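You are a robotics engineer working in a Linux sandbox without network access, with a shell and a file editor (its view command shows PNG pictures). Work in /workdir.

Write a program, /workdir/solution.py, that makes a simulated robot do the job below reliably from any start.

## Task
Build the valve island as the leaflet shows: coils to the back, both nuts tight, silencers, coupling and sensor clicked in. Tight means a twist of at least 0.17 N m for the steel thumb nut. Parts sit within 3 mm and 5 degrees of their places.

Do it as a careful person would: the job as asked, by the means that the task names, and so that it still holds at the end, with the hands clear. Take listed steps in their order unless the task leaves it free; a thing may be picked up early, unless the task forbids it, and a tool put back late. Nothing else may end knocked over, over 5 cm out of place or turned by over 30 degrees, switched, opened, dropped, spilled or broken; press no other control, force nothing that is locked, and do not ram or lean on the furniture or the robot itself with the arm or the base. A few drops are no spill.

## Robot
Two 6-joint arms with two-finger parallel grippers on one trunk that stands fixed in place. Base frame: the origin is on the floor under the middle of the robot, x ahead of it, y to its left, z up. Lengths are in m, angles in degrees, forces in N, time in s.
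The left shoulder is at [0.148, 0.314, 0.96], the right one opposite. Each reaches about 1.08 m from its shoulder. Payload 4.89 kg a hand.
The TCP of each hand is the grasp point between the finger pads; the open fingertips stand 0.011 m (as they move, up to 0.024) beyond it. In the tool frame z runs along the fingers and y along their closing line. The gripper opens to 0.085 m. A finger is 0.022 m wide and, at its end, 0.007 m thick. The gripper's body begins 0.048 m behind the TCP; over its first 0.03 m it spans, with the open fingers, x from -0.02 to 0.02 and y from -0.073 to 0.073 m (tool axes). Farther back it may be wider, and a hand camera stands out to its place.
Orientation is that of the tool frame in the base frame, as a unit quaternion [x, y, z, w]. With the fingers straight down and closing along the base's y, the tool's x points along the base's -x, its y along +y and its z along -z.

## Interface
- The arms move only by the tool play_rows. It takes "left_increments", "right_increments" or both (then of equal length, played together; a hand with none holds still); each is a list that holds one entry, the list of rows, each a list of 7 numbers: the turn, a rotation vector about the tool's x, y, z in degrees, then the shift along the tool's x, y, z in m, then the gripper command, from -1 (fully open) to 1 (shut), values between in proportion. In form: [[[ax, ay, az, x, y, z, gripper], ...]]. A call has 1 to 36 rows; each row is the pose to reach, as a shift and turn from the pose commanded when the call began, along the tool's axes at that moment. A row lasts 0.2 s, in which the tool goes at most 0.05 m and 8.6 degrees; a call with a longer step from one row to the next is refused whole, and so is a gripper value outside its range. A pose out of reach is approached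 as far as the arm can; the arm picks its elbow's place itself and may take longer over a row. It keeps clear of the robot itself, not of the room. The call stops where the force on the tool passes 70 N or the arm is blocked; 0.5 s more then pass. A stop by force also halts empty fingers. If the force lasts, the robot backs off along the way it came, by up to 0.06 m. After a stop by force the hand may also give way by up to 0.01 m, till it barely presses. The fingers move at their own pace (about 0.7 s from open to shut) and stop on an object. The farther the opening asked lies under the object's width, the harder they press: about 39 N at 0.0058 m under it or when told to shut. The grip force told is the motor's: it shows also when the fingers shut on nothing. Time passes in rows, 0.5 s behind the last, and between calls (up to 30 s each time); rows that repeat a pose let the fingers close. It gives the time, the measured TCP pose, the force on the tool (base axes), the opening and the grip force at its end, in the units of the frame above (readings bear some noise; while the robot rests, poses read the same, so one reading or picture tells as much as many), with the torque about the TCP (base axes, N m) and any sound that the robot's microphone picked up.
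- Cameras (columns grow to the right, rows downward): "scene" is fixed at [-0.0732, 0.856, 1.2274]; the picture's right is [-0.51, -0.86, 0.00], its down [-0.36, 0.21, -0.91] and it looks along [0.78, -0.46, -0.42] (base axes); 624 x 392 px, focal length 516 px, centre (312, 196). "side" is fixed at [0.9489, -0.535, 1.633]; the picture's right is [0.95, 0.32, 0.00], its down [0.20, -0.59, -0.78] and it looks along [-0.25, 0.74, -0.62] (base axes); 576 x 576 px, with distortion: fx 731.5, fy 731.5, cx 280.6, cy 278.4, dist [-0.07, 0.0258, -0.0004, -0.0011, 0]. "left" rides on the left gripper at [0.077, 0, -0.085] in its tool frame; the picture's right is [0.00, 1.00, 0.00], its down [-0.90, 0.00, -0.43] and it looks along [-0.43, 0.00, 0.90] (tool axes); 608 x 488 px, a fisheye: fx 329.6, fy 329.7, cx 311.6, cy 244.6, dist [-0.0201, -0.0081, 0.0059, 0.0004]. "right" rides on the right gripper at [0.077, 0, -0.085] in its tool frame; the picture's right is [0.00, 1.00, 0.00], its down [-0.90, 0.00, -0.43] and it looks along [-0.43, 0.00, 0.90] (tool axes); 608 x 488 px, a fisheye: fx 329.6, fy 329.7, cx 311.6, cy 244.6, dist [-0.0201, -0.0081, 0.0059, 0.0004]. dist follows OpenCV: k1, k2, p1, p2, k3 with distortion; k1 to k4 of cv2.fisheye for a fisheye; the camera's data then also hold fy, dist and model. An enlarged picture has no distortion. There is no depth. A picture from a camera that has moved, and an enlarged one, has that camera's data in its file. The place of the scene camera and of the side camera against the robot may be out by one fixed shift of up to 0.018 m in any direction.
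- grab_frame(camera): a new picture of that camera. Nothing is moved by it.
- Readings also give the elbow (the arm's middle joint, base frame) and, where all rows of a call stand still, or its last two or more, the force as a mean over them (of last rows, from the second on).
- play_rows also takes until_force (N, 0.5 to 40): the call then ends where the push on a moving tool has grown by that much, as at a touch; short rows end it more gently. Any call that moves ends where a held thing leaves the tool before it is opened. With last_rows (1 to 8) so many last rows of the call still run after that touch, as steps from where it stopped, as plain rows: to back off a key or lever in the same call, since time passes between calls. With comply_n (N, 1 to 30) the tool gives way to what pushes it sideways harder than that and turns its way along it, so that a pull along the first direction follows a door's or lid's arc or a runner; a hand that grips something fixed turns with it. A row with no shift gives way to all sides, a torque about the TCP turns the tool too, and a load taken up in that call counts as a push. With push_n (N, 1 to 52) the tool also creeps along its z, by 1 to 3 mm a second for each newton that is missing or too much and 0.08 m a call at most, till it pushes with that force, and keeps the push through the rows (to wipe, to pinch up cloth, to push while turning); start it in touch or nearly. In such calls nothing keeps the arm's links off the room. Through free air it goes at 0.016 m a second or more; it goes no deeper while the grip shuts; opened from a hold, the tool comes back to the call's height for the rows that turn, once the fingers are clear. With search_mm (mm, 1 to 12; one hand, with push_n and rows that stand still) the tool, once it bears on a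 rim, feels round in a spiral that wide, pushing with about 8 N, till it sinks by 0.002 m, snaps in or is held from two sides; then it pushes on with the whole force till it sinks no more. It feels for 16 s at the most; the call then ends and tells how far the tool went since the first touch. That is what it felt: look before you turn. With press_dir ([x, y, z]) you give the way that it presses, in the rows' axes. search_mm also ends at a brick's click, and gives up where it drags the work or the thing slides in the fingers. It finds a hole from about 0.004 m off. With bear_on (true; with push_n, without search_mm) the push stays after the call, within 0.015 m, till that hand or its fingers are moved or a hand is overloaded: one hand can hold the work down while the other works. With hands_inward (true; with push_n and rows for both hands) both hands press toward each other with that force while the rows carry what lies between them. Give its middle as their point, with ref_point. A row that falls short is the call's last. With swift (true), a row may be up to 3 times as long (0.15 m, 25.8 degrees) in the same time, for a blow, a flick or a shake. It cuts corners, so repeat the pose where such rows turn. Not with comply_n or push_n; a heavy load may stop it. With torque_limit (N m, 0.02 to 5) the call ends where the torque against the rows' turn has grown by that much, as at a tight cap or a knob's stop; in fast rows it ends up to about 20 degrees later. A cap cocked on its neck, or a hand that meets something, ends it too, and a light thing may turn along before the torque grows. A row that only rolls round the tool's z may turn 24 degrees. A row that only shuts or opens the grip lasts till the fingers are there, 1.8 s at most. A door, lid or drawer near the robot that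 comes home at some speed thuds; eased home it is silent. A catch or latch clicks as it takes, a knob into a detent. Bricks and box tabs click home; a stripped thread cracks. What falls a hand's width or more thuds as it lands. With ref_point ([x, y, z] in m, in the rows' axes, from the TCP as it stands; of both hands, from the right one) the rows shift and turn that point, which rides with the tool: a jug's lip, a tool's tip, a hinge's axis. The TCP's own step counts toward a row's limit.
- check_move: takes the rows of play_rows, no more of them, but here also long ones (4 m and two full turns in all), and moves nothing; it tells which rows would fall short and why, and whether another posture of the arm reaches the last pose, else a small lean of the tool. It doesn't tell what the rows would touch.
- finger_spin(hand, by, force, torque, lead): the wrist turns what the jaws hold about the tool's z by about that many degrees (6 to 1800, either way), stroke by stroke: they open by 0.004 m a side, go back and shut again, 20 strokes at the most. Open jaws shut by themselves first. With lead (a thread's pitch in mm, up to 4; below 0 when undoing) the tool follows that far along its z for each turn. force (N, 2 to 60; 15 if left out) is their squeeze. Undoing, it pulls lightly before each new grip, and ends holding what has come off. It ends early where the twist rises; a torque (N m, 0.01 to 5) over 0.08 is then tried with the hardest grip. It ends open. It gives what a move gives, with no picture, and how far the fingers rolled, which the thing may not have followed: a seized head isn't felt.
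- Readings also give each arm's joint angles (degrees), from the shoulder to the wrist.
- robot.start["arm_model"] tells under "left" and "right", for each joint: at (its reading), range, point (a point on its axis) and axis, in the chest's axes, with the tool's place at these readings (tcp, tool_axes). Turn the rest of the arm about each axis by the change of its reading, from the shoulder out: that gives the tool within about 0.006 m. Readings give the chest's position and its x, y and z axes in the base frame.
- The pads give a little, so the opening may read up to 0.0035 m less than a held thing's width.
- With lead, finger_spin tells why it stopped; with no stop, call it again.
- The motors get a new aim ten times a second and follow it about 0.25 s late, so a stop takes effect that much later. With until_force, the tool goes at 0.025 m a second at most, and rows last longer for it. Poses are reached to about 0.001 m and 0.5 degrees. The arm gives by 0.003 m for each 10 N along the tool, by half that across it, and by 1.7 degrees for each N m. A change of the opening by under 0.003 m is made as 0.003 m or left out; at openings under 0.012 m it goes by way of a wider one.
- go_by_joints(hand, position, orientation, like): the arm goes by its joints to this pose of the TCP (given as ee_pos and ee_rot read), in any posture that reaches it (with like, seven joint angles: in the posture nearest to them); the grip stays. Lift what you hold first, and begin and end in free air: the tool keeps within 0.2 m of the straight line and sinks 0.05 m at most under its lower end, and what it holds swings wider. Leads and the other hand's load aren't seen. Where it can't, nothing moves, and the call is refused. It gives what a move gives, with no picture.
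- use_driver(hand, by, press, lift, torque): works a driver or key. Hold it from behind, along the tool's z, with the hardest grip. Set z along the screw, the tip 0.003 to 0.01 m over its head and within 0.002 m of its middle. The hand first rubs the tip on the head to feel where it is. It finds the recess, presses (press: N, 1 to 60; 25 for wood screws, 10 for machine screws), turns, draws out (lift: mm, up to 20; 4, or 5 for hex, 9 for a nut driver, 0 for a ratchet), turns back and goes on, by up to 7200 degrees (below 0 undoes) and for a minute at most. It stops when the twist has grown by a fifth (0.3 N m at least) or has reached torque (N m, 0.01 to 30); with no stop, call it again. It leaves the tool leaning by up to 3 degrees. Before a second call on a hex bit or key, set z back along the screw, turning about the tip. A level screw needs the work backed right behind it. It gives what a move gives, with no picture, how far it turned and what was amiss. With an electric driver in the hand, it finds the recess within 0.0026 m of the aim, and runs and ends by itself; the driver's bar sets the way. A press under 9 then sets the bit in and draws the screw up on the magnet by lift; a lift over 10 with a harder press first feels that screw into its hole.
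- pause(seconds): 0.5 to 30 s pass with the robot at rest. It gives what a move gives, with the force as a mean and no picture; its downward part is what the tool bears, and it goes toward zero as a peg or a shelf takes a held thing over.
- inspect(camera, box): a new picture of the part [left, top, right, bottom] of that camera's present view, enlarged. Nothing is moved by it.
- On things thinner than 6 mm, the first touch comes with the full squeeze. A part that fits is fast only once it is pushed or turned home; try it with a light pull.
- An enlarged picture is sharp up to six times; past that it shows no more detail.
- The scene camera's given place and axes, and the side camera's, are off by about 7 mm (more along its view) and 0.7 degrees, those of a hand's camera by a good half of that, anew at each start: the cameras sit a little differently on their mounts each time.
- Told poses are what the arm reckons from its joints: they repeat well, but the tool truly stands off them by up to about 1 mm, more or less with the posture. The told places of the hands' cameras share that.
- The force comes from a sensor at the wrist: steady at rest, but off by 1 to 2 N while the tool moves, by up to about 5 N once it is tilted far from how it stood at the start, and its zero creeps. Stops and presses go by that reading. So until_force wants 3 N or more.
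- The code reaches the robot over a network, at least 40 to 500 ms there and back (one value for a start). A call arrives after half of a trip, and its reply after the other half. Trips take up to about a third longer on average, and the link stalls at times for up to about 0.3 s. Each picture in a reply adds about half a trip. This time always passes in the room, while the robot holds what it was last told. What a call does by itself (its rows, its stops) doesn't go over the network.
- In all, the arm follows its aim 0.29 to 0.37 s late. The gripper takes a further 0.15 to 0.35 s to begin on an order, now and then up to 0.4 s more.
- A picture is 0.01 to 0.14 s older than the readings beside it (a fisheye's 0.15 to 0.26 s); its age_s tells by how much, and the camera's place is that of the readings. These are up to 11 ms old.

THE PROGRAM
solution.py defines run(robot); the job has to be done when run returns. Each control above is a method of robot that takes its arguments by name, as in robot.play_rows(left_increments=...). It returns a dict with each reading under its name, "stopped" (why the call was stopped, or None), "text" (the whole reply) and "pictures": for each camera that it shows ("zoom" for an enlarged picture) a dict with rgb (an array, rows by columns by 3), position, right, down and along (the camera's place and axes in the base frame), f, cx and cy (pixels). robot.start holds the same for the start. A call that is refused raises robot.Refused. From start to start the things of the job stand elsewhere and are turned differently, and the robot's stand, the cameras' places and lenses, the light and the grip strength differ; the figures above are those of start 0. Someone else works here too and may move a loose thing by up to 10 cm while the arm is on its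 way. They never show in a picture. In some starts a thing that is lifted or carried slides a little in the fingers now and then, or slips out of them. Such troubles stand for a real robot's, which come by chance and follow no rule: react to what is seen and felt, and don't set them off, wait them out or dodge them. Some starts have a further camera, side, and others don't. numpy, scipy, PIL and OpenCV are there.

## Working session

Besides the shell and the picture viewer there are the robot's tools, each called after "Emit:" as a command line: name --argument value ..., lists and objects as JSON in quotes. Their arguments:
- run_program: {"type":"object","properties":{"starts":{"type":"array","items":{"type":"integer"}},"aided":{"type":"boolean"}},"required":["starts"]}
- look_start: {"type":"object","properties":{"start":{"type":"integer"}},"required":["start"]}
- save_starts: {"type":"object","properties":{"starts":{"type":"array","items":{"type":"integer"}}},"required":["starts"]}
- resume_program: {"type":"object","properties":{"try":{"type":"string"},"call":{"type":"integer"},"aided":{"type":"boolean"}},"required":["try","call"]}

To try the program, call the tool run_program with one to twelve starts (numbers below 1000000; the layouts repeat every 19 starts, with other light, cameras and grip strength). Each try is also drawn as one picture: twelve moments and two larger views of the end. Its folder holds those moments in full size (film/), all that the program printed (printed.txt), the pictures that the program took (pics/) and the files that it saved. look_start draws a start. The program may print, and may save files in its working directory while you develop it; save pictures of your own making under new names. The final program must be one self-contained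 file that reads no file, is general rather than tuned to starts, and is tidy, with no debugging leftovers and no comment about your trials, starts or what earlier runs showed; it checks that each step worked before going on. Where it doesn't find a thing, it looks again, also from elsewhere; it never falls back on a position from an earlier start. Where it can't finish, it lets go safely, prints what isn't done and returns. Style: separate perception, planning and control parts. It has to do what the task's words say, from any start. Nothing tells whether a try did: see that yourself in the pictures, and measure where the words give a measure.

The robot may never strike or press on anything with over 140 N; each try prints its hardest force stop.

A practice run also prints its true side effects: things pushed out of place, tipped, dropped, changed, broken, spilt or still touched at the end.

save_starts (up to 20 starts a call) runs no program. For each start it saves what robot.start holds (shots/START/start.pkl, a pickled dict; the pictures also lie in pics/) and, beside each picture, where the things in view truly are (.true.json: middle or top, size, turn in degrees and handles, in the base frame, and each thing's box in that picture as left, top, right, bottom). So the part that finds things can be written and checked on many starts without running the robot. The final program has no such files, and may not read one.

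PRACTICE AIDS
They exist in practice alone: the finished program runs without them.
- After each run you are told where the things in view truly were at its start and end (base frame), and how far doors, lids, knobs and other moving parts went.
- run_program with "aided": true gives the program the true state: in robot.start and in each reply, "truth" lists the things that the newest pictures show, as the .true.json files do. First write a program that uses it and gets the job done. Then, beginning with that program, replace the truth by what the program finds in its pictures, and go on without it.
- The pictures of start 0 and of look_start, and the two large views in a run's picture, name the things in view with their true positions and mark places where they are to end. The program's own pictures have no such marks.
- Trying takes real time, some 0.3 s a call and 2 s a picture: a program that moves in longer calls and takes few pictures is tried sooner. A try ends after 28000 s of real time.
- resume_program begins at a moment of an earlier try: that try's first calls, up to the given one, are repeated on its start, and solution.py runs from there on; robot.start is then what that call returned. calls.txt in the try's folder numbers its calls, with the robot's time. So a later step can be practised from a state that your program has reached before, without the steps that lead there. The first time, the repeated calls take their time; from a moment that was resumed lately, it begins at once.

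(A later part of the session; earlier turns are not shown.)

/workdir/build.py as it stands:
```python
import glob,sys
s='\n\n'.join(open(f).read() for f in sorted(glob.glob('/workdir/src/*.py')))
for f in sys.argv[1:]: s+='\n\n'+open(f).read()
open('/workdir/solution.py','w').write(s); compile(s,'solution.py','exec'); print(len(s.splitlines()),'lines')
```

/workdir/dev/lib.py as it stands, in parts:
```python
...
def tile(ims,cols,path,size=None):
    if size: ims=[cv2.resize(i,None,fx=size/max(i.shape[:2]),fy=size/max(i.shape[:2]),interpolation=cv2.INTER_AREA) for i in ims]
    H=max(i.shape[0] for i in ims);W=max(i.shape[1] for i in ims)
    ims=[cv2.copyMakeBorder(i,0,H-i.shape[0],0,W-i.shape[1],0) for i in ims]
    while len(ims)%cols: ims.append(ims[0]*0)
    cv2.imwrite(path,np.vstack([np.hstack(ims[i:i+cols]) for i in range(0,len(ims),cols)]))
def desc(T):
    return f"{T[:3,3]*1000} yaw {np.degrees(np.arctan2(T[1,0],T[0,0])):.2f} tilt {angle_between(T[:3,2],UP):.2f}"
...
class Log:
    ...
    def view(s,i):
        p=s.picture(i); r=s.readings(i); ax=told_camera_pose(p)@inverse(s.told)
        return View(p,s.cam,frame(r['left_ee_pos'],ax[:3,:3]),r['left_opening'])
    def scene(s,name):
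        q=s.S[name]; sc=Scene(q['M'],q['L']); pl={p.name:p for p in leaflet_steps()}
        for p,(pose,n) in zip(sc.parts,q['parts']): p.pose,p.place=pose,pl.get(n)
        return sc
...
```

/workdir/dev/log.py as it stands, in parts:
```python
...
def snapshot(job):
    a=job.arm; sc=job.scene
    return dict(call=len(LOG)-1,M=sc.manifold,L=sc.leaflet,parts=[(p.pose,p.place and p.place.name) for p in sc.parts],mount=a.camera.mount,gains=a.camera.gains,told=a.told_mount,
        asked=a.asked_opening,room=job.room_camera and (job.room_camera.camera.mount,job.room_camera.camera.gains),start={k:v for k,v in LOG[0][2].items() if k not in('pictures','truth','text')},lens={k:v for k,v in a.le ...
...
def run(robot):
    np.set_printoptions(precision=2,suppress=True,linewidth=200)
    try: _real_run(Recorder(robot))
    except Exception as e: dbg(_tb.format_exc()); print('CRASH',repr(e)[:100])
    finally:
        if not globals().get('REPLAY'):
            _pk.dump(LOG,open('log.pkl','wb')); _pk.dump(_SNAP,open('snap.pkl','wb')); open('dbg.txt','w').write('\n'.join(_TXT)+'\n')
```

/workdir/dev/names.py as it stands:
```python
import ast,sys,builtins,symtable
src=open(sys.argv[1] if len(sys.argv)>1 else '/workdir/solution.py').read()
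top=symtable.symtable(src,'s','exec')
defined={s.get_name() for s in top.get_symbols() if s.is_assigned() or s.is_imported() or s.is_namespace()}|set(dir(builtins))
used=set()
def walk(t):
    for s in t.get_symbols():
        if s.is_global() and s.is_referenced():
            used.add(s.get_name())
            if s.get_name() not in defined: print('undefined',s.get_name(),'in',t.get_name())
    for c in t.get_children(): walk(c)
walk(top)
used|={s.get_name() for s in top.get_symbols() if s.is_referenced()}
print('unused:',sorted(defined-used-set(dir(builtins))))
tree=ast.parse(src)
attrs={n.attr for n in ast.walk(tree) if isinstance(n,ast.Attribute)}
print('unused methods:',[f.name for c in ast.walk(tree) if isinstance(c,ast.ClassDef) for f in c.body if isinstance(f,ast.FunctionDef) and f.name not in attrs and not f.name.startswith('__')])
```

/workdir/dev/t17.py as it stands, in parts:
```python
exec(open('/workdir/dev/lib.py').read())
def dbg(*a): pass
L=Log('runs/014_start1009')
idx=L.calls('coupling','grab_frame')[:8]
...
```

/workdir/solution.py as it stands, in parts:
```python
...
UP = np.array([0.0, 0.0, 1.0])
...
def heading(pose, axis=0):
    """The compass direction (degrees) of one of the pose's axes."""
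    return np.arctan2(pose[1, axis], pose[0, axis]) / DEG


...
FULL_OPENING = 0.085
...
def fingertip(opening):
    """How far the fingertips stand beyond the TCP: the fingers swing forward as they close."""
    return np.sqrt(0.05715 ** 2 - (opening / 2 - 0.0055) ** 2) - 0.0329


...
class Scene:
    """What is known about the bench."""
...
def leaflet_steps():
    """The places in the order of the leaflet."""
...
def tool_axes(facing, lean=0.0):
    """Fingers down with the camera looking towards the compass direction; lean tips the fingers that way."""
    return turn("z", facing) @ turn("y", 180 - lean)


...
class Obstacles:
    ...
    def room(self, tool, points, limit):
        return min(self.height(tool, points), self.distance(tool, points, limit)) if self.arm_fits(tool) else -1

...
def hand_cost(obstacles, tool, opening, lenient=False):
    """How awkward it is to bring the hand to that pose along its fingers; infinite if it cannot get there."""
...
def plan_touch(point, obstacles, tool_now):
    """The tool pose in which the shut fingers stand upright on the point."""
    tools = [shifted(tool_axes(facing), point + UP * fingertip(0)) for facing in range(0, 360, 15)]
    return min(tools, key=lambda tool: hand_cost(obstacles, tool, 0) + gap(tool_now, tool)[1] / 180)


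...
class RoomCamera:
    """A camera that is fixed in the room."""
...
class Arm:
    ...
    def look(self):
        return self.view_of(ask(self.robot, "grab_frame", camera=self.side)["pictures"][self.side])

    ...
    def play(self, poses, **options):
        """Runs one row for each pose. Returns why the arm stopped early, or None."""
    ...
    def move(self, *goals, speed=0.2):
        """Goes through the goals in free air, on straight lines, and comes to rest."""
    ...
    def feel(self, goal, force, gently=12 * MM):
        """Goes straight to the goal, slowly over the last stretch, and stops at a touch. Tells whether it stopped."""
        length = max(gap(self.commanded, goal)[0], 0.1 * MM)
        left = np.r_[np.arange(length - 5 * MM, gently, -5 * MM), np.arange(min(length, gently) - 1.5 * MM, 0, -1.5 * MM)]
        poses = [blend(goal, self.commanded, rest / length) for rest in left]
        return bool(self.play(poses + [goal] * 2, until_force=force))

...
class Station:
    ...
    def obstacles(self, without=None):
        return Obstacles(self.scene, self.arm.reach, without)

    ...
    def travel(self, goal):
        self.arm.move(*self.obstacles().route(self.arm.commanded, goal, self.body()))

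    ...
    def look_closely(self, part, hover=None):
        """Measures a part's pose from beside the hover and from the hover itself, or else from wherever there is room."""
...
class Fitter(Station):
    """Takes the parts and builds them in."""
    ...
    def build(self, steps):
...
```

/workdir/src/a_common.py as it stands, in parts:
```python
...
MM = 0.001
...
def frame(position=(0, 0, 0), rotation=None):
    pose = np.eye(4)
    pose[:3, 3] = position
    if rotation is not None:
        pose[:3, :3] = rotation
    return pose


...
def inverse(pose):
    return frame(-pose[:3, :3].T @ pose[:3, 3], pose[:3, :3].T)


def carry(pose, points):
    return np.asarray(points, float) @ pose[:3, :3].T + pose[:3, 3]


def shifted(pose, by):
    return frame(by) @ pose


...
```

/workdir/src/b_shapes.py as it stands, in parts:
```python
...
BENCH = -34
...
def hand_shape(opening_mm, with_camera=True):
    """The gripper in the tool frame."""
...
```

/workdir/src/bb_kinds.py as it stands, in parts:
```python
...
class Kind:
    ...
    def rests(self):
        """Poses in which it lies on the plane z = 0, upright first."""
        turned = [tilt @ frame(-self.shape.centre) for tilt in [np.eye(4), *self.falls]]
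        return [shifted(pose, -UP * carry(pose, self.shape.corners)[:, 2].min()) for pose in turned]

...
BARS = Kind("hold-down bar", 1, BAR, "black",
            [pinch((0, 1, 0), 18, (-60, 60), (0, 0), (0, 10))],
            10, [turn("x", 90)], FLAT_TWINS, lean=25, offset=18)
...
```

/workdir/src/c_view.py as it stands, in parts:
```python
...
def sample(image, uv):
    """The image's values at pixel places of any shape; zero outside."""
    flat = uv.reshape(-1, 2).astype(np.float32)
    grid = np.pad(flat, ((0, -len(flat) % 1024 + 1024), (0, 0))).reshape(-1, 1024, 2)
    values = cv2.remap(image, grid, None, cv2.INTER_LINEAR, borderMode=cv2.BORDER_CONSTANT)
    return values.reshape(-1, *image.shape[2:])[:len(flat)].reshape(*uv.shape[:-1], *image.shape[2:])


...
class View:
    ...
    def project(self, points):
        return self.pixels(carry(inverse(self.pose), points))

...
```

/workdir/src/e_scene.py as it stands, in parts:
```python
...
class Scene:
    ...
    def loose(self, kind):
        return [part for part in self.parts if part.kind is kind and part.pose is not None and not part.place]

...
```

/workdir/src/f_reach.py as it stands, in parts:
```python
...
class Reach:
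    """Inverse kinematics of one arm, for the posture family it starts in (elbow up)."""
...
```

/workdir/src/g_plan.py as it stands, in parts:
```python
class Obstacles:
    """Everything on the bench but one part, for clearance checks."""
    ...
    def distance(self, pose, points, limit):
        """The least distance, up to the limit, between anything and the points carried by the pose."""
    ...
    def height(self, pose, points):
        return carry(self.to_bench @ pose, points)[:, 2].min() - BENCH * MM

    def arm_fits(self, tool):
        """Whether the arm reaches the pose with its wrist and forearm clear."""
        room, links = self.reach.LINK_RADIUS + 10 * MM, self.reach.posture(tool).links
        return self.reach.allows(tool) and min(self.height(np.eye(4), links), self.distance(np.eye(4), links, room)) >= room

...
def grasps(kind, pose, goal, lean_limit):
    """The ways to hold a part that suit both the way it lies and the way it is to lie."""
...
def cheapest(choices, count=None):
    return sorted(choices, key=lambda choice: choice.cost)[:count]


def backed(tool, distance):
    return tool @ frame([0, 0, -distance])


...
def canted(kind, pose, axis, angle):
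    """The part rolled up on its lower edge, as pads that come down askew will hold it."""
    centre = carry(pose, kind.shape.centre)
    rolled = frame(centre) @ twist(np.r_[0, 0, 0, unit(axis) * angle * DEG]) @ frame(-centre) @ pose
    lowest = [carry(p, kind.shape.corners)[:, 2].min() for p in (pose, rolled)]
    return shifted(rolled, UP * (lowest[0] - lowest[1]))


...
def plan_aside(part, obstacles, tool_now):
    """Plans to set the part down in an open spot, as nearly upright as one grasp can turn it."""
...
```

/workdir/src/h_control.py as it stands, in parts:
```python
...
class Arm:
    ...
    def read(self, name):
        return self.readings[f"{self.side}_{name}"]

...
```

View /tmp/m.png

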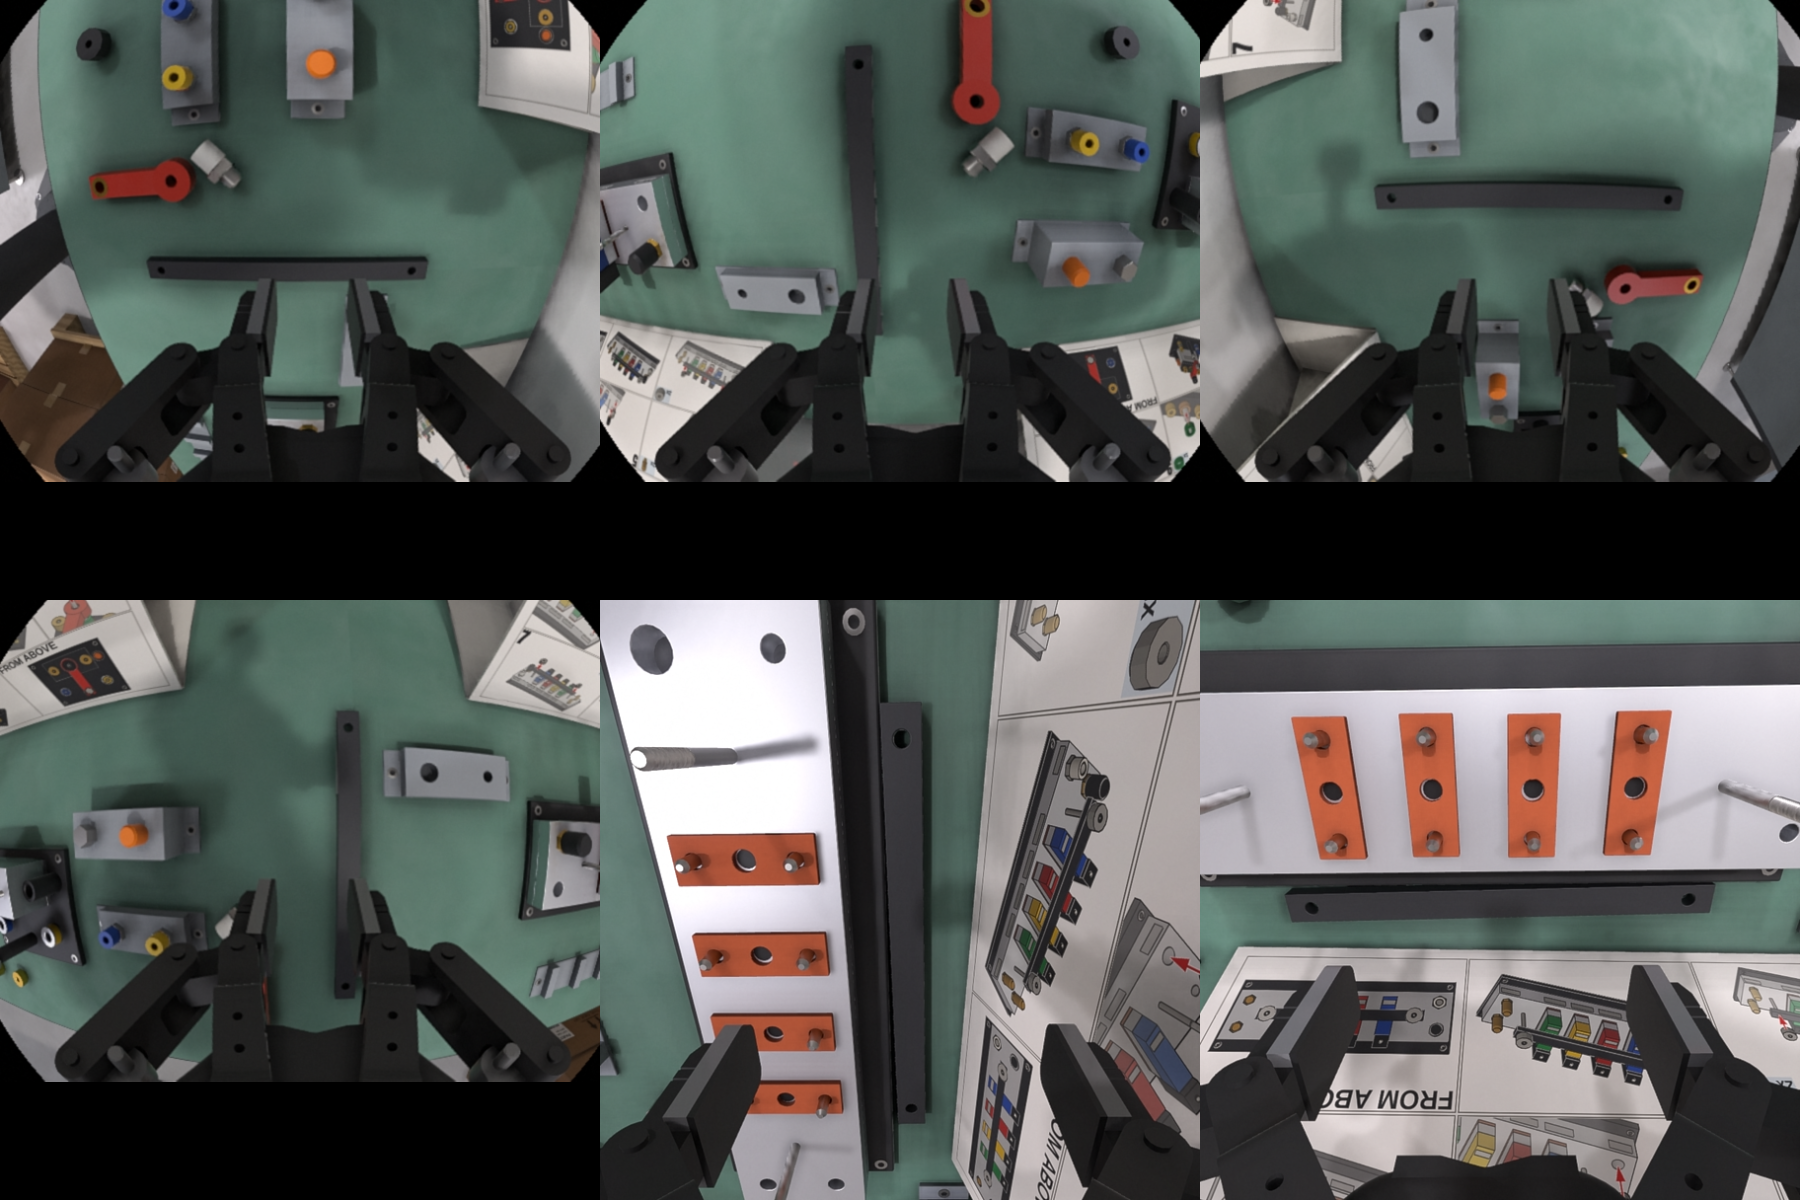

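```bash
cd /workdir && cat > dev/t18.py <<'E'
exec(open('/workdir/dev/lib.py').read())
def dbg(*a): pass
L=Log('runs/014_start1009')
ims=[]
xs=np.arange(-760,-340,0.7); ys=np.arange(200,-240,-0.7)
for i,h in ((315,0),(317,0),(321,0)):
    v=L.view(i); print(i,carry(inverse(L.M),v.eye)*1000)
    g=np.dstack(np.meshgrid(xs,ys,BENCH+h))*MM
    im=sample(v.rgb,v.project(carry(L.M,g)))[...,::-1].copy()
    for x in range(-750,-340,50):
        c=int((x+760)/.7); im[:,c]=255; cv2.putText(im,str(x),(c+2,14),0,.45,(0,255,255),1)
    for y in range(-200,200,50):
        r=int((200-y)/.7); im[r]=255; cv2.putText(im,str(y),(2,r-2),0,.45,(0,255,255),1)
    ims.append(im)
tile(ims,3,'/tmp/m.png')
E
python3 dev/t18.py; python3 - <<'E'
import json,glob
seen={}
for f in glob.glob('/workdir/shots/*/**/*.true.json',recursive=True):
    t=json.load(open(f)); t=t if isinstance(t,list) else t.get('things',t)
    for x in t: seen.setdefault(x['name'],x)
for k,x in seen.items(): print(k,x['centre'],x.get('size'))
E
```

```text
315 [-476.37   22.66  202.3 ]
317 [-373.91  -82.46  201.36]
321 [-371.9    44.8   224.22]
valve gasket [0.494, 0.533, 0.722] [0.022, 0.062, 0.004]
blue valve [0.873, 0.302, 0.74] [0.022, 0.081, 0.04]
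red valve [0.476, 0.627, 0.74] [0.022, 0.081, 0.04]
yellow valve [0.717, 0.292, 0.74] [0.022, 0.081, 0.04]
green valve [0.553, 0.347, 0.74] [0.022, 0.081, 0.04]
hold down bar [0.762, 0.586, 0.725] [0.244, 0.018, 0.01]
steel thumb nut [0.693, 0.389, 0.728] [0.025, 0.025, 0.016]
exhaust silencer [0.775, 0.239, 0.741] [0.018, 0.016, 0.042]
supply coupling [0.401, 0.527, 0.739] [0.023, 0.02, 0.038]
pressure sensor [0.822, 0.466, 0.742] [0.022, 0.021, 0.044]
clamp arm [0.308, 0.725, 0.727] [0.032, 0.097, 0.014]
leaflet [0.717, 0.656, 0.863] [0.42, 0.145, 0.287]
yellow air fitting [0.292, 0.815, 0.743] [0.019, 0.016, 0.034]
```

View /tmp/m.png

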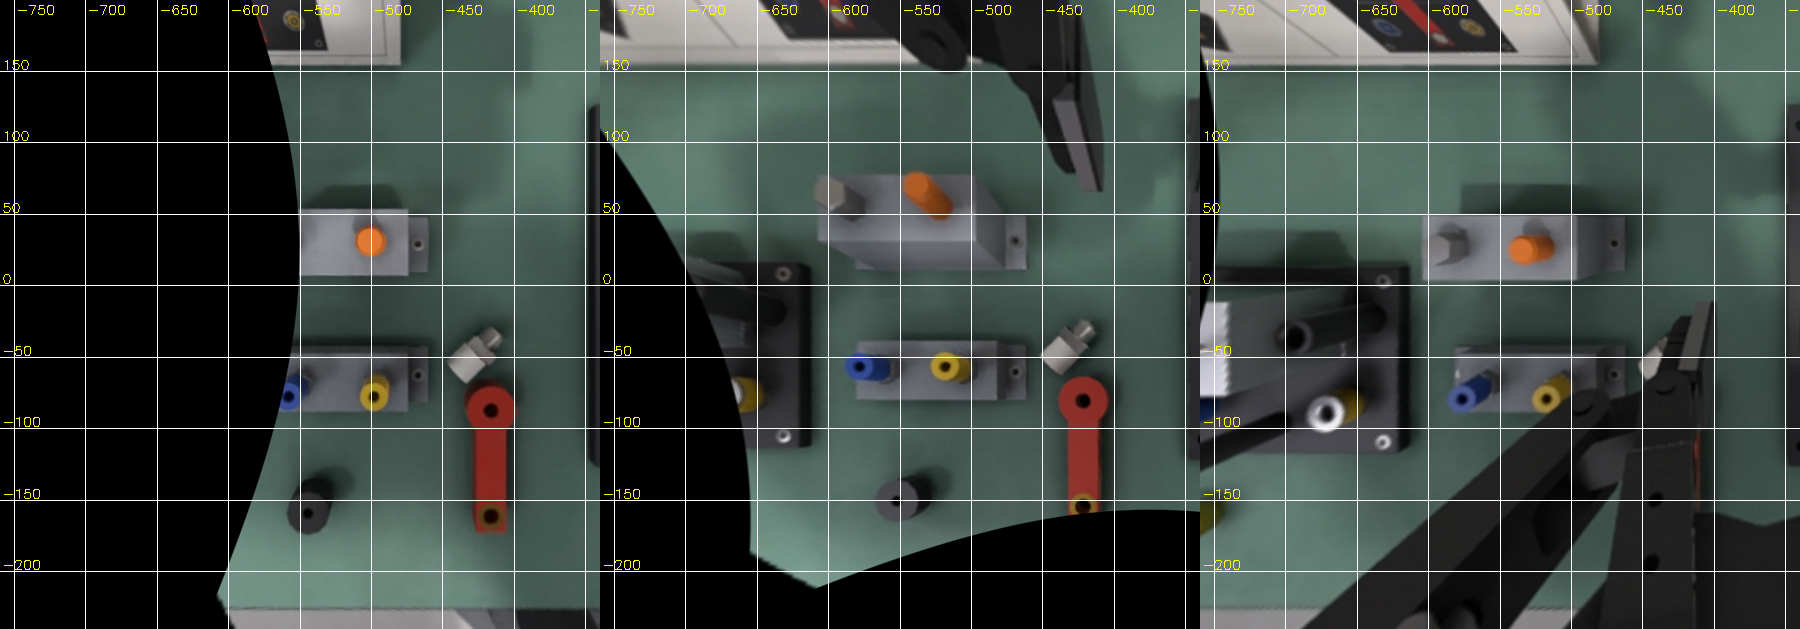

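```bash
cd /workdir && cat > dev/t19.py <<'E'
exec(open('/workdir/dev/lib.py').read())
def dbg(*a): pass
L=Log('runs/014_start1021'); sc=L.scene('blue valve'); st=list(L.S.values())[0]['start']
reach=Reach(st['arm_model']['left'],frame(st['chest position']))
part=sc.loose(BARS)[0]; ob=Obstacles(sc,reach,part)
P=part.pose.copy(); print(desc(inverse(L.M)@P))
for dy in (0,2,4,6,8,10,12):
    out=[]
    for cant in (0,4,7,10,12,15,18):
      for sg in (1,-1):
        pose=canted(BARS,shifted(P,L.M[:3,1]*dy*MM),P[:3,0],sg*cant)
        for g in cheapest(grasps(BARS,pose,BARS.rests[0],5)):
            t=pose@g.tool; H=hand_shape(25)
            if ob.height(t,H.corners)<0 or not ob.arm_fits(t): continue
            r=min(ob.distance(backed(t,d),H.skin,.01) for d in (0,.015,.035,.07))
            out.append((round(r*1e3,1),sg*cant,round(g.cost,1),np.round(g.tool[:3,3]*1e3,1).tolist()))
    print(dy,sorted(out)[::-1][:3])
    part.pose=shifted(P,L.M[:3,1]*dy*MM); t=time.time(); pl=plan_aside(part,ob,P); print('   plan',pl and pl.cost,time.time()-t)
E
python3 dev/t19.py
```

```text
[ -6.34  68.94 -34.46] yaw 0.86 tilt 0.30
0 [(np.float64(-0.0), 7, np.float64(2.5), [26.0, 0.0, 26.7]), (np.float64(-0.0), 7, np.float64(1.2), [18.0, 0.0, 25.7]), (np.float64(-0.1), 7, np.float64(2.0), [22.0, 0.0, 26.7])]
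   plan None 14.556828498840332
2 [(np.float64(-0.0), 10, np.float64(3.6), [10.0, 0.0, 29.0]), (np.float64(-0.0), 10, np.float64(2.1), [-14.0, 0.0, 27.0]), (np.float64(-0.1), 10, np.float64(6.6), [6.0, 0.0, 29.0])]
   plan None 14.679611206054688
4 [(np.float64(-0.0), 15, np.float64(6.3), [38.0, 0.0, 29.7]), (np.float64(-0.1), 15, np.float64(5.5), [34.0, 0.0, 29.7]), (np.float64(-0.1), 15, np.float64(4.9), [30.0, 0.0, 29.7])]
   plan None 16.12300729751587
6 [(np.float64(-0.2), 18, np.float64(6.3), [42.0, 0.0, 28.1]), (np.float64(-0.2), 18, np.float64(5.3), [38.0, 0.0, 28.1]), (np.float64(-0.2), 18, np.float64(4.4), [34.0, 0.0, 28.1])]
   plan None 15.394901752471924
8 [(np.float64(0.2), 7, np.float64(4.1), [30.0, 0.0, 28.7]), (np.float64(0.1), 7, np.float64(4.7), [34.0, 0.0, 28.7]), (np.float64(0.1), 7, np.float64(3.6), [26.0, 0.0, 28.7])]
   plan None 17.563607454299927
10 [(np.float64(0.3), 7, np.float64(6.6), [-42.0, 0.0, 28.7]), (np.float64(0.2), 7, np.float64(5.5), [-38.0, 0.0, 28.7]), (np.float64(0.2), 7, np.float64(3.6), [-26.0, 0.0, 28.7])]
   plan 12.898586026806646 14.777214050292969
12 [(np.float64(-0.0), 7, np.float64(6.6), [-6.0, 0.0, 28.7]), (np.float64(-0.0), 7, np.float64(4.1), [-6.0, 0.0, 28.7]), (np.float64(-0.0), 7, np.float64(4.1), [-30.0, 0.0, 28.7])]
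   plan None 18.07199454307556
```

```bash
cd /workdir && cat dev/r1.py; grep -n "^==" runs/014_start1021/dbg.txt | head -8; grep -h -A3 "plan cost.* w18" runs/014_start10{08,22}/dbg.txt | cut -c1-200; python3 - <<'E'
import pickle,numpy as np
L=pickle.load(open('/workdir/runs/014_start1008/log.pkl','rb')); S=pickle.load(open('/workdir/runs/014_start1008/snap.pkl','rb'))
a,b=S['hold-down bar']['call'],S['left nut']['call']
for i in range(a,b):
    r=L[i][2]
    if 'left_force' in r: print(i,L[i][0],np.round(r['left_ee_pos'],3),r['left_force'],r['left_ft_torque'],r['left_opening'])
E
```

```text
def run(robot):
    arm=Arm(robot,'left'); other=Arm(robot,'right')
    views=[]
    for n,p in robot.start['pictures'].items():
        views.append({'left':arm,'right':other}[n].view_of(p) if n in('left','right') else View(p,Camera(told_camera_pose(p)),np.eye(4)))
    M=manifold_guesses(views,0.72)[0]
    other.move(frame([0.42,-0.14,1.14],other.pose[:3,:3]))
    V=[];P=[]
    for i,(f,l,d) in enumerate(((0,0,.31),(-90,-15,.3),(0,-25,.24),(90,-15,.3),(0,22,.29))):
        arm.move(looking_at(M[:3,3],d,heading(M,1)+f,l,arm.camera.mount))
        v=arm.zoom(carry(M,MANIFOLD.solids[0].corners),margin=25)
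        fit=lock_on_manifold(v,M,30*MM if i==0 else 20*MM); dbg(desc(fit.pose),round(fit.support,2),v.f)
        V.append(v);P.append(fit.pose)
        if i==0: M=frame(fit.pose[:3,3])@turn('z',heading(fit.pose))
    M=calibrate(arm.camera,V,P); print('M',desc(M))
    S=[]
    for x,y,l in ((-300,-70,-15),(-290,170,0),(-100,120,0),(100,120,0),(290,170,0),(300,-70,-15),(100,-90,-20),(-100,-90,-20)):
        for dl in range(0,40,5):
            T=looking_at(carry(M,np.array([x,y,BENCH])*MM),0.31,heading(M,1),l+dl,arm.camera.mount)
            if arm.reach.allows(T): break
        arm.move(T); S.append(arm.look())
    _pk.dump(dict(M=M,mount=arm.camera.mount,views=[(v.picture,v.carrier,v.opening) for v in V+S],truth=robot.truth),open('survey.pkl','wb'))
7:== gasket 1  call 35 t 73 cpu 47 rss 278
16:== gasket 2  call 55 t 142 cpu 53 rss 278
24:== gasket 3  call 75 t 182 cpu 56 rss 278
33:== gasket 4  call 95 t 219 cpu 59 rss 278
57:== blue valve  call 164 t 615 cpu 335 rss 278
66:== red valve  call 184 t 674 cpu 338 rss 278
74:== yellow valve  call 204 t 715 cpu 341 rss 278
82:== green valve  call 225 t 762 cpu 345 rss 278
plan cost 6.3 w18 lean 10 [13.99  0.   29.34] False
shut 18.0 33.7 [0.7, -0.2, 0.5] [-0.44  0.29 -0.07]
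   still 0.87 slid 0.87
in hand 0.87 s0.87 c0.91 [ 0.01 -0.11 -0.65] [0.49 0.03 0.34] ERR [-0.56  0.96 -0.08] tyaw 45.0 ttilt 0 base s0.00 seen 0.00
--
plan cost 0.4 w18 lean 10 [14.33  0.   27.37] True
shut 18.0 33.8 [-0.9, 0.3, 0.2] [-0.49  0.1  -0.49]
   still 0.79 slid 0.78
in hand 0.79 s0.79 c1.00 [0.26 0.13 0.43] [-0.01  0.29  0.2 ] ERR [-0.15  0.36 -0.97] tyaw -45.0 ttilt 1 base s1.00 seen 0.23
--
plan cost 6.3 w18 lean 10 [14.33  0.   27.37] False
shut 17.8 38.8 [-0.4, -0.1, 0.8] [-0.47  0.29 -0.06]
   still 0.86 slid 0.86
in hand 0.86 s0.86 c0.93 [ 0.43 -0.25 -0.42] [ 0.48 -0.07  0.07] ERR [-0.04 -0.25 -0.75] tyaw -135.0 ttilt 0 base s0.00 seen 0.00
--
plan cost 0.4 w18 lean 10 [14.51  0.   26.39] True
shut 17.8 39.0 [0.3, 0.5, 1.3] [-0.03 -0.8  -0.4 ]
   still 0.72 slid 0.72
in hand 0.72 s0.72 c0.98 [-0.01 -0.14  1.07] [0.39 0.51 0.07] ERR [-0.17 -0.27 -1.97] tyaw 134.0 ttilt 1 base s1.00 seen 0.23
317 play_rows [0.527 0.86  0.815] [-0.3, -0.2, 0.0] [0.04, -0.05, -0.02] 0.0296
319 play_rows [0.459 0.793 0.816] [-0.3, -0.1, 0.1] [0.03, -0.04, -0.03] 0.0296
321 play_rows [0.458 0.792 0.816] [-0.5, -0.2, -0.1] [0.06, -0.07, -0.02] 0.0296
322 play_rows [0.451 0.783 0.746] [-0.8, 0.0, 0.3] [0.02, -0.13, 0.03] 0.0296
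323 play_rows [0.45  0.784 0.746] [-0.9, 0.3, 0.2] [-0.01, -0.15, 0.01] 0.018
324 play_rows [0.45  0.784 0.767] [-0.9, -0.3, -1.5] [0.05, -0.12, -0.02] 0.018
325 play_rows [0.45  0.783 0.817] [-0.9, -0.3, -2.0] [0.05, -0.11, -0.01] 0.018
326 play_rows [0.675 0.519 0.888] [-0.9, -0.2, -0.9] [0.05, -0.12, -0.04] 0.018
327 play_rows [0.675 0.518 0.858] [-0.4, -0.8, -0.7] [0.14, -0.04, -0.05] 0.018
330 play_rows [0.675 0.518 0.851] [-0.7, -0.4, -0.6] [0.08, -0.1, -0.02] 0.018
331 play_rows [0.675 0.519 0.819] [-0.5, -0.3, 0.6] [0.09, -0.08, -0.04] 0.018
332 play_rows [0.675 0.519 0.818] [-0.7, -0.1, 0.3] [0.04, -0.12, -0.03] 0.0252
333 play_rows [0.675 0.518 0.888] [-0.5, -0.1, 0.0] [0.04, -0.08, -0.02] 0.0252
335 play_rows [0.742 0.45  0.887] [-0.8, 0.2, 0.1] [-0.03, -0.11, -0.03] 0.0252
```

```bash
cd /workdir && cat > dev/mkresume.py <<'E'
"""usage: mkresume.py run_dir step script.py  -> builds solution.py that restores the snapshot and calls experiment(job, steps)"""
import sys,pickle,base64,subprocess
d,step,script=sys.argv[1:4]
q=pickle.load(open(d+'/snap.pkl','rb'))[step]
open('/tmp/resume_part.py','w').write(f'''
import base64 as _b64
RESUME=True
_Q=_pk.loads(_b64.b64decode({base64.b64encode(pickle.dumps(q))!r}))
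def _restore(robot):
    now=dict(robot.start); pics=dict(now.get('pictures') or {{}})
    pics['left']=robot.grab_frame(camera='left')['pictures']['left']; pics['scene']=robot.grab_frame(camera='scene')['pictures']['scene']
    robot.start={{**_Q['start'],**now,'pictures':pics}}
    job=Fitter(robot); a=job.arm
    a.told_mount=_Q['told']; a.camera.mount=_Q['mount']; a.camera.gains=_Q['gains']; a.asked_opening=_Q['asked']
    job.scene=Scene(_Q['M'],_Q['L']); steps=leaflet_steps(); by={{p.name:p for p in steps}}
    for p,(pose,n) in zip(job.scene.parts,_Q['parts']): p.pose,p.place=pose,by.get(n)
    if _Q['room']:
        job.room_camera=RoomCamera(robot,'scene'); job.room_camera.camera.mount,job.room_camera.camera.gains=_Q['room']
    _SNAP['resume']=snapshot(job)
    return job,steps
def _real_run(robot):
    experiment(*_restore(robot))
''')
subprocess.run(['python3','/workdir/build.py','/workdir/dev/log.py','/tmp/resume_part.py',script])
print('resume at call',q['call'])
E
cat > dev/x1.py <<'E'
def experiment(job,steps):
    arm,sc=job.arm,job.scene; M=sc.manifold
    part=sc.loose(BARS)[0]
    job.look_closely(part)
    top=carry(part.pose,[0,0,0.010])
    tool=plan_touch(top,job.obstacles(part),arm.pose)
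    dbg('touch',desc(inverse(M)@tool),hand_cost(job.obstacles(part),tool,0))
    arm.asked_opening=0
    job.travel(shifted(tool,UP*0.04))
    arm.feel(shifted(tool,-UP*3*MM),4)
    dbg('top',(arm.pose-tool)[:3,3]/MM,arm.read('force'))
    start=arm.commanded
    arm.play([start]*3+[shifted(start,M[:3,1]*k*MM) for k in range(1,12)]+[shifted(start,M[:3,1]*11*MM)]*2,push_n=8,press_dir=[*map(float,-arm.commanded[2,:3])])
    dbg('dragged',(arm.pose-tool)[:3,3]/MM@M[:3,:3],arm.read('force')@M[:3,:3])
    arm.move(shifted(arm.commanded,UP*0.07),speed=0.1)
    arm.asked_opening=FULL_OPENING
    job.look_closely(part)
    dbg('bar now',desc(inverse(M)@part.pose))
    # leaflet
    point=carry(sc.leaflet,[0,0,0.012])
    dbg('leaf',desc(inverse(M)@sc.leaflet))
    tool=shifted(tool_axes(heading(M,1),15),point); tool=shifted(tool,-tool[:3,2]*fingertip(0)-M[:3,1]*0.016+UP*0.008)
    dbg('room',job.obstacles().room(tool,hand_shape(0).skin,0.02))
    arm.asked_opening=0
    job.travel(backed(tool,0.07)); arm.feel(tool,4)
    dbg('at',(arm.pose-tool)[:3,3]/MM@M[:3,:3],arm.read('force')@M[:3,:3])
    arm.feel(shifted(tool,M[:3,1]*0.03),6,gently=0.03)
    dbg('pushed',(arm.pose-tool)[:3,3]/MM@M[:3,:3],arm.read('force')@M[:3,:3])
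    arm.move(backed(tool,0.1),speed=0.1); arm.look()
E
python3 dev/mkresume.py runs/014_start1021 "blue valve" dev/x1.py; python3 dev/names.py; sed -n 163,167p runs/014_start1021/calls.txt | cut -c1-150
```

```text
2262 lines
resume at call 164
unused: ['PAD_LENGTH', 'RESUME', '_sys', 'valve']
unused methods: []
163 615.0 s play_rows
164 615.2 s inspect
165 635.4 s play_rows
166 635.6 s inspect
167 637.8 s play_rows
```

Emit:
resume_program --try "014_start1021" --call 164 --aided true

```text
start 1021: the program ran to its end; ended at 676 s after 23 calls; force stops 0; side effects: none; picture: runs/015_start1021/film.png
truly, at the start (base frame, m): valve gasket middle [0.468, 0.509, 0.722], turned -56.0 degrees; blue valve middle [0.858, 0.21, 0.74], turned -20.0 degrees; valve gasket middle [0.547, 0.438, 0.736], turned -36.0 degrees; red valve middle [0.381, 0.563, 0.74], turned -50.0 degrees; valve gasket middle [0.591, 0.405, 0.736], turned -42.0 degrees; yellow valve middle [0.79, 0.276, 0.74], turned 127.0 degrees; valve gasket middle [0.625, 0.366, 0.736], turned -45.0 degrees; green valve middle [0.451, 0.757, 0.74], turned -39.0 degrees; hold down bar middle [0.729, 0.561, 0.725], turned 136.0 degrees; steel thumb nut middle [0.696, 0.371, 0.728], turned -108.0 degrees; steel thumb nut middle [0.585, 0.313, 0.728], turned 157.0 degrees; exhaust silencer middle [0.677, 0.288, 0.741], turned -137.0 degrees; exhaust silencer middle [0.637, 0.301, 0.741], turned 71.0 degrees; supply coupling middle [0.501, 0.613, 0.739], turned 35.0 degrees; pressure sensor middle [0.559, 0.661, 0.742], turned -115.0 degrees; leaflet middle [0.773, 0.67, 0.863], turned -46.0 degrees
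truly, at the end (base frame, m): valve gasket middle [0.732, 0.461, 0.756], turned 135.0 degrees; blue valve middle [0.858, 0.21, 0.74], turned -20.0 degrees; valve gasket middle [0.637, 0.555, 0.756], turned -45.0 degrees; red valve middle [0.381, 0.563, 0.74], turned -50.0 degrees; valve gasket middle [0.7, 0.492, 0.756], turned -45.0 degrees; yellow valve middle [0.79, 0.276, 0.74], turned 127.0 degrees; valve gasket middle [0.669, 0.524, 0.756], turned -45.0 degrees; green valve middle [0.451, 0.757, 0.74], turned -39.0 degrees; hold down bar middle [0.737, 0.568, 0.725], turned 136.0 degrees; steel thumb nut middle [0.696, 0.371, 0.728], turned -108.0 degrees; steel thumb nut middle [0.585, 0.313, 0.728], turned 157.0 degrees; exhaust silencer middle [0.677, 0.288, 0.741], turned -137.0 degrees; exhaust silencer middle [0.637, 0.301, 0.741], turned 71.0 degrees; supply coupling middle [0.501, 0.613, 0.739], turned 35.0 degrees; pressure sensor middle [0.559, 0.661, 0.742], turned -115.0 degrees; leaflet middle [0.788, 0.686, 0.863], turned -46.0 degrees
```

```bash
cd /workdir && cut -c1-220 runs/015_start1021/dbg.txt; cat > /tmp/a.py <<'E'
import pickle,numpy as np
L=pickle.load(open('/workdir/runs/015_start1021/log.pkl','rb'))
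print(L[-3][2]['text'][:900])
E
python3 /tmp/a.py
```

```text
close hold-down bar 0.91 s0.91 c1.00 [728.7 560.5 719.6] yaw -44.4 tilt 0.3 moved [-0.03 -0.07  0.36] ERR [ 0.2  -0.53 -0.41] tyaw 136.0 ttilt 0
touch [-6.3 68.9 -0.1] yaw -89.8 tilt 180.0 0.008463132877740675
   #10 play_rows {'until_force': 4} -> r 15: TOUCH; the commanded pose now lies on the row's line, as far alo {}
top [ 0.02 -0.11  0.23] [-0.5, 0.6, 0.0]
dragged [ 0.04 10.83  0.13] [ 1.07 -1.06  7.5 ]
close hold-down bar 0.91 s0.91 c0.93 [736.9 567.8 719.2] yaw -44.4 tilt 0.3 moved [ 8.14  7.37 -0.42] ERR [ 0.03 -0.18 -0.84] tyaw 136.0 ttilt 0
bar now [ -5.8  79.8 -34.5] yaw 0.9 tilt 0.3
leaf [-54.3 104.7 -32. ] yaw -1.3 tilt 20.8
room 0.008736394690158855
at [-0.3   0.29 -0.24] [-0.28 -0.28 -0.7 ]
pushed [-0.14 29.99  0.36] [-0.35 -1.34  0.5 ]
time_s: 672.5
left_ee_pos: [0.7289, 0.6283, 0.7644]
left_ee_rot: [-0.379, 0.916, 0.048, 0.121]
left_force: [-1.2, -0.7, 0.5]
left_ft_torque: [0.0, -0.12, -0.04]
left_opening: 0.0
left_grip_force: 23.1
left_joint angles: [-26.8, 42.0, 0.0, 98.4, 154.8, 94.4, 17.6]
left_elbow: [0.3168, 0.5419, 1.276]
right_ee_pos: [0.4196, -0.1398, 1.1399]
right_ee_rot: [-0.001, 1.0, 0.001, 0.0]
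right_force: [-0.4, 0.1, -0.3]
right_ft_torque: [-0.01, -0.04, 0.0]
right_opening: 0.0851
right_grip_force: 0.2
right_joint angles: [20.8, -7.6, 0.0, 97.5, 89.9, 89.9, 20.7]
right_elbow: [0.0051, -0.4328, 1.3812]
left joints allow a turn about the tool's z of: [190.0, -150.0]
chest position: [0.0001, -0.0, 0.9601]
chest axes: [[1.0, 0.0, 0.0], [0.0, 1.0, 0.0], [0.0, 0.0, 1.0]]
```

```bash
cd /workdir && cat dev/plan.py; ls runs/*/det.pkl | wc -l; ls runs/*/det.pkl | tr '\n' ' '
```

```text
exec(open('/workdir/dev/lib.py').read())
st=pickle.load(open('shots/0/start.pkl','rb')); reach=Reach(st['arm_model']['left'],frame(st['chest position']))
def PP(*a):
    p=plan_part(*a)
    if not p: raise Trouble("NO PLAN")
    return p
def show(name,plan,t0,M):
    a,b=plan.tool,plan.goal@plan.grasp.tool; g=plan.grasp
    if plan.cost>2.5 or not plan.final: print(f"   {name:14} {time.time()-t0:4.1f}s cost {plan.cost:.1f}/{g.cost:.1f} w{g.width*1000:.0f} o{plan.opening*1000:.0f} lean {angle_between(a[:3,2],-UP):.0f}/{angle_between(b[:3,2],-UP):.0f} cant {np.arcsin(a[2,1])/DEG:.0f} tip {carry(g.tool,[0,0,fingertip(g.width)]).round(3)*1000} {'' if plan.final else 'ASIDE '+str((inverse(M)@plan.goal)[:3,3].round(3)*1000)+'%.0f'%heading(inverse(M)@plan.goal)}")
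for d in sys.argv[1:]:
    M,L,P=pickle.load(open(d+'/det.pkl','rb')); sc=Scene(M,L)
    for n,p in P:
        k=[k for k in KINDS if k.name==n][0]; sc.lost(k)[0].pose=k.righted(p)
    now=shifted(tool_axes(45),M[:3,3]+[0,0,.15]); print(int(d.split('start')[1])%19); steps=leaflet_steps()
    for i,pl in enumerate(steps):
        if i==4:
            for part in crowded_parts(sc,reach,steps,now):
                t0=time.time()
                try: plan=PP(part,None,Obstacles(sc,reach,part),now); show('*'+part.kind.name,plan,t0,M); part.pose=plan.goal; part.set_aside=True
                except Trouble as e: print('   *',e)
        part=[p for p in sc.parts if p.kind is pl.kind and not p.place][0]
        for _ in range(3):
            t0=time.time()
            try: plan=PP(part,pl,Obstacles(sc,reach,part),now)
            except Trouble as e: print('   ',pl.name,e,time.time()-t0); break
            show(pl.name,plan,t0,M); part.pose=plan.goal; part.set_aside=True
            if plan.final: break
        part.pose=M@pl.pose; part.place=pl
16
runs/007_start1/det.pkl runs/007_start4/det.pkl runs/007_start6/det.pkl runs/007_start9/det.pkl runs/008_start190/det.pkl runs/008_start192/det.pkl runs/008_start193/det.pkl runs/008_start195/det.pkl runs/008_start197/det.pkl runs/008_start198/det.pkl runs/008_start200/det.pkl runs/008_start201/det.pkl runs/008_start202/det.pkl runs/008_start203/det.pkl runs/012_start1009/det.pkl runs/012_start1024/det.pkl 
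```

```bash
cd /workdir && python3 - <<'E'
exec(open('/workdir/dev/lib.py').read())
for d in ('runs/014_start1021','runs/014_start1022','runs/014_start1023','runs/014_start1025'):
    sc=Log(d).scene('gasket 1')
    pickle.dump((sc.manifold,sc.leaflet,[(p.kind.name,p.pose) for p in sc.parts if p.pose is not None]),open(d+'/det.pkl','wb'))
for f in sorted(glob.glob('runs/*/det.pkl'),key=lambda f:int(f.split('start')[1].split('/')[0])%19):
    M,L,P=pickle.load(open(f,'rb')); b=[p for n,p in P if 'bar' in n][0]
    print(int(f.split('start')[1].split('/')[0])%19,'bar',desc(inverse(M)@b),'leaf',desc(inverse(M)@L))
E
ALL=$(dirname $(ls runs/*/det.pkl) | grep -v 012_start1009); echo $ALL > dev/all.txt
(timeout 550 python3 dev/plan.py $(echo $ALL | cut -d' ' -f1-10) > /tmp/p1.txt 2>&1 &) ; timeout 550 python3 dev/plan.py $(echo $ALL | cut -d' ' -f11-) > /tmp/p2.txt 2>&1; sleep 5; cat /tmp/p1.txt /tmp/p2.txt | cut -c1-170
```

```text
0 bar [-55.   112.91 -35.79] yaw 3.65 tilt 0.07 leaf [-12.82 152.41 -32.19] yaw -0.36 tilt 20.72
1 bar [ -3.92  85.72 -34.01] yaw 175.40 tilt 0.01 leaf [-30.75 153.66 -33.29] yaw -1.85 tilt 20.65
2 bar [-25.46  90.33 -33.07] yaw 5.51 tilt 0.09 leaf [-18.64 150.82 -31.26] yaw 1.35 tilt 20.96
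2 bar [-24.94  90.94 -35.24] yaw 5.38 tilt 0.13 leaf [-18.56 151.57 -32.58] yaw 1.23 tilt 20.76
3 bar [  0.61 110.49 -35.1 ] yaw 0.02 tilt 0.09 leaf [-52.36 150.88 -31.86] yaw 1.89 tilt 20.90
4 bar [  7.57 122.96 -35.21] yaw 179.18 tilt 0.18 leaf [ 24.35 154.05 -33.41] yaw 0.72 tilt 20.63
5 bar [ 33.24  99.83 -35.1 ] yaw 7.02 tilt 0.11 leaf [-81.2  156.44 -33.15] yaw 0.30 tilt 20.58
6 bar [-64.45  98.14 -34.43] yaw 1.32 tilt 0.11 leaf [  3.45 159.2  -32.25] yaw 1.18 tilt 20.75
7 bar [ 27.98  90.71 -33.92] yaw 177.99 tilt 0.03 leaf [-48.22 148.96 -30.97] yaw 2.24 tilt 20.98
8 bar [-85.64 -79.59 -36.76] yaw 174.45 tilt 0.16 leaf [ -0.95 125.85 -31.78] yaw 1.34 tilt 20.85
9 bar [  0.45 109.94 -34.83] yaw -0.05 tilt 0.00 leaf [ 47.44 146.27 -32.84] yaw -2.42 tilt 20.76
10 bar [-34.49  90.73 -32.99] yaw 7.57 tilt 0.10 leaf [-44.26 149.93 -32.15] yaw 3.29 tilt 20.89
11 bar [ -3.86 105.73 -35.11] yaw 177.72 tilt 0.07 leaf [-48.48 146.85 -32.08] yaw 3.24 tilt 20.91
12 bar [-63.69  82.25 -35.03] yaw 176.00 tilt 0.09 leaf [-19.34 152.02 -31.98] yaw 2.97 tilt 20.80
13 bar [-11.22  92.   -34.19] yaw 10.11 tilt 0.07 leaf [  0.65 153.53 -32.29] yaw 0.07 tilt 20.79
14 bar [ -5.91  68.53 -33.96] yaw 1.07 tilt 0.07 leaf [-54.33 104.7  -32.02] yaw -1.25 tilt 20.82
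15 bar [-32.75  87.84 -35.2 ] yaw 170.48 tilt 0.06 leaf [  6.96 150.3  -32.75] yaw -3.19 tilt 20.74
16 bar [ 18.94  94.3  -34.36] yaw 3.87 tilt 0.13 leaf [ 35.2  147.83 -32.36] yaw -1.14 tilt 20.82
17 bar [-43.54  90.87 -34.72] yaw 176.95 tilt 0.07 leaf [ -8.78 153.26 -31.45] yaw 1.90 tilt 20.90
18 bar [ -6.55  98.14 -36.26] yaw 10.68 tilt 0.22 leaf [  1.14 153.59 -31.68] yaw -0.24 tilt 20.80
1
   *hold-down bar  1.3s cost 6.6/0.2 w18 o30 lean 10/10 cant -0 tip [19.  0.  4.] ASIDE [-360.   22.  -34.]-90
4
   gasket 1        0.7s cost 2.9/2.8 w22 o34 lean 10/10 cant -0 tip [ 0. 16.  3.] 
   *hold-down bar  9.3s cost 7.8/0.3 w18 o30 lean 12/10 cant 7 tip [18.  0.  6.] ASIDE [-360.   82.  -34.]-45
   *silencer       1.3s cost 7.5/1.5 w16 o28 lean 10/10 cant -0 tip [ 0. -1. 25.] ASIDE [ 140. -138.  -34.]-45
6
   coupling        0.3s cost 12.7/6.5 w19 o31 lean 43/50 cant 2 tip [ 0. -1. 28.] ASIDE [-280.  -18.  -34.]0
9
   gasket 4        0.1s cost 5.2/4.8 w62 o74 lean 35/10 cant 5 tip [-0.  0.  3.] 
   *coupling       0.6s cost 6.3/0.3 w19 o31 lean 0/0 cant -0 tip [ 0.  0. 21.] ASIDE [-260.  -58.  -34.]-0
   blue valve      3.8s cost 8.3/7.4 w21 o33 lean 31/30 cant 2 tip [ 0. 26. 22.] 
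0
2
   *hold-down bar  1.1s cost 6.5/0.2 w18 o30 lean 10/10 cant -0 tip [-19.   0.   3.] ASIDE [-340.  -18.  -34.]90
   right nut       5.0s cost 11.1/2.3 w24 o31 lean 30/30 cant -0 tip [-1.  2.  6.] ASIDE [320. -38. -34.]-90
3
   gasket 1        0.6s cost 3.0/1.6 w62 o74 lean 1/0 cant -0 tip [0. 0. 1.] 
   gasket 4        1.0s cost 2.6/2.1 w22 o34 lean 20/20 cant -0 tip [0. 5. 4.] 
5
   *hold-down bar  1.0s cost 6.5/0.2 w18 o30 lean 10/10 cant 0 tip [-19.   0.   3.] ASIDE [-360.   82.  -34.]90
   yellow valve    2.8s cost 2.9/0.4 w21 o28 lean 10/10 cant -0 tip [ 0. -0. 17.] 
   left nut        1.0s cost 7.0/0.8 w24 o36 lean 20/20 cant -0 tip [-1.  2.  4.] ASIDE [300. -58. -34.]-90
7
   gasket 1        0.7s cost 2.7/2.1 w22 o34 lean 20/20 cant 0 tip [0. 5. 4.] 
   *hold-down bar  1.2s cost 6.5/0.2 w18 o30 lean 10/10 cant -0 tip [19.  0.  3.] ASIDE [-360.   82.  -34.]-90
   *silencer       1.3s cost 7.5/1.5 w16 o28 lean 10/10 cant -0 tip [ 0. -1. 25.] ASIDE [240.  22. -34.]-45
8
   *hold-down bar  1.2s cost 7.5/0.2 w18 o25 lean 10/10 cant -0 tip [-19.   0.   9.] ASIDE [-340.   82.  -34.]45
10
   *hold-down bar  1.1s cost 6.5/0.2 w18 o30 lean 10/10 cant 0 tip [-19.   0.   3.] ASIDE [-360.   82.  -34.]90
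   right nut       1.1s cost 6.3/0.2 w24 o36 lean 10/10 cant -0 tip [0. 1. 4.] ASIDE [280. -38. -34.]-45
11
12
13
   *hold-down bar  1.4s cost 6.5/0.2 w18 o30 lean 10/10 cant -0 tip [-19.   0.   3.] ASIDE [  21. -132.  -20.]-0
17
   *hold-down bar  1.4s cost 6.6/0.2 w18 o30 lean 10/10 cant -0 tip [19.  0.  3.] ASIDE [-360.   82.  -34.]-90
   yellow valve    0.4s cost 4.3/3.3 w21 o33 lean 30/30 cant -0 tip [ 0. -4. 25.] 
    right nut NO PLAN 1.1735529899597168
14
   * NO PLAN
    hold-down bar NO PLAN 19.16060495376587
15
   gasket 4        0.2s cost 4.8/4.4 w62 o74 lean 38/0 cant -5 tip [4. 0. 1.] 
   *hold-down bar  1.3s cost 6.6/0.2 w18 o30 lean 10/10 cant 0 tip [19.  0.  4.] ASIDE [-380.   82.  -34.]-90
16
   *hold-down bar  1.1s cost 6.5/0.2 w18 o30 lean 10/10 cant 0 tip [-19.   0.   3.] ASIDE [-360.   82.  -34.]90
   front silencer  0.3s cost 3.3/2.0 w16 o28 lean 20/20 cant 0 tip [ 1.  2. 23.] 
18
   *hold-down bar  0.9s cost 6.5/0.2 w18 o30 lean 10/10 cant 0 tip [-19.   0.   4.] ASIDE [-380.   82.  -34.]90
```

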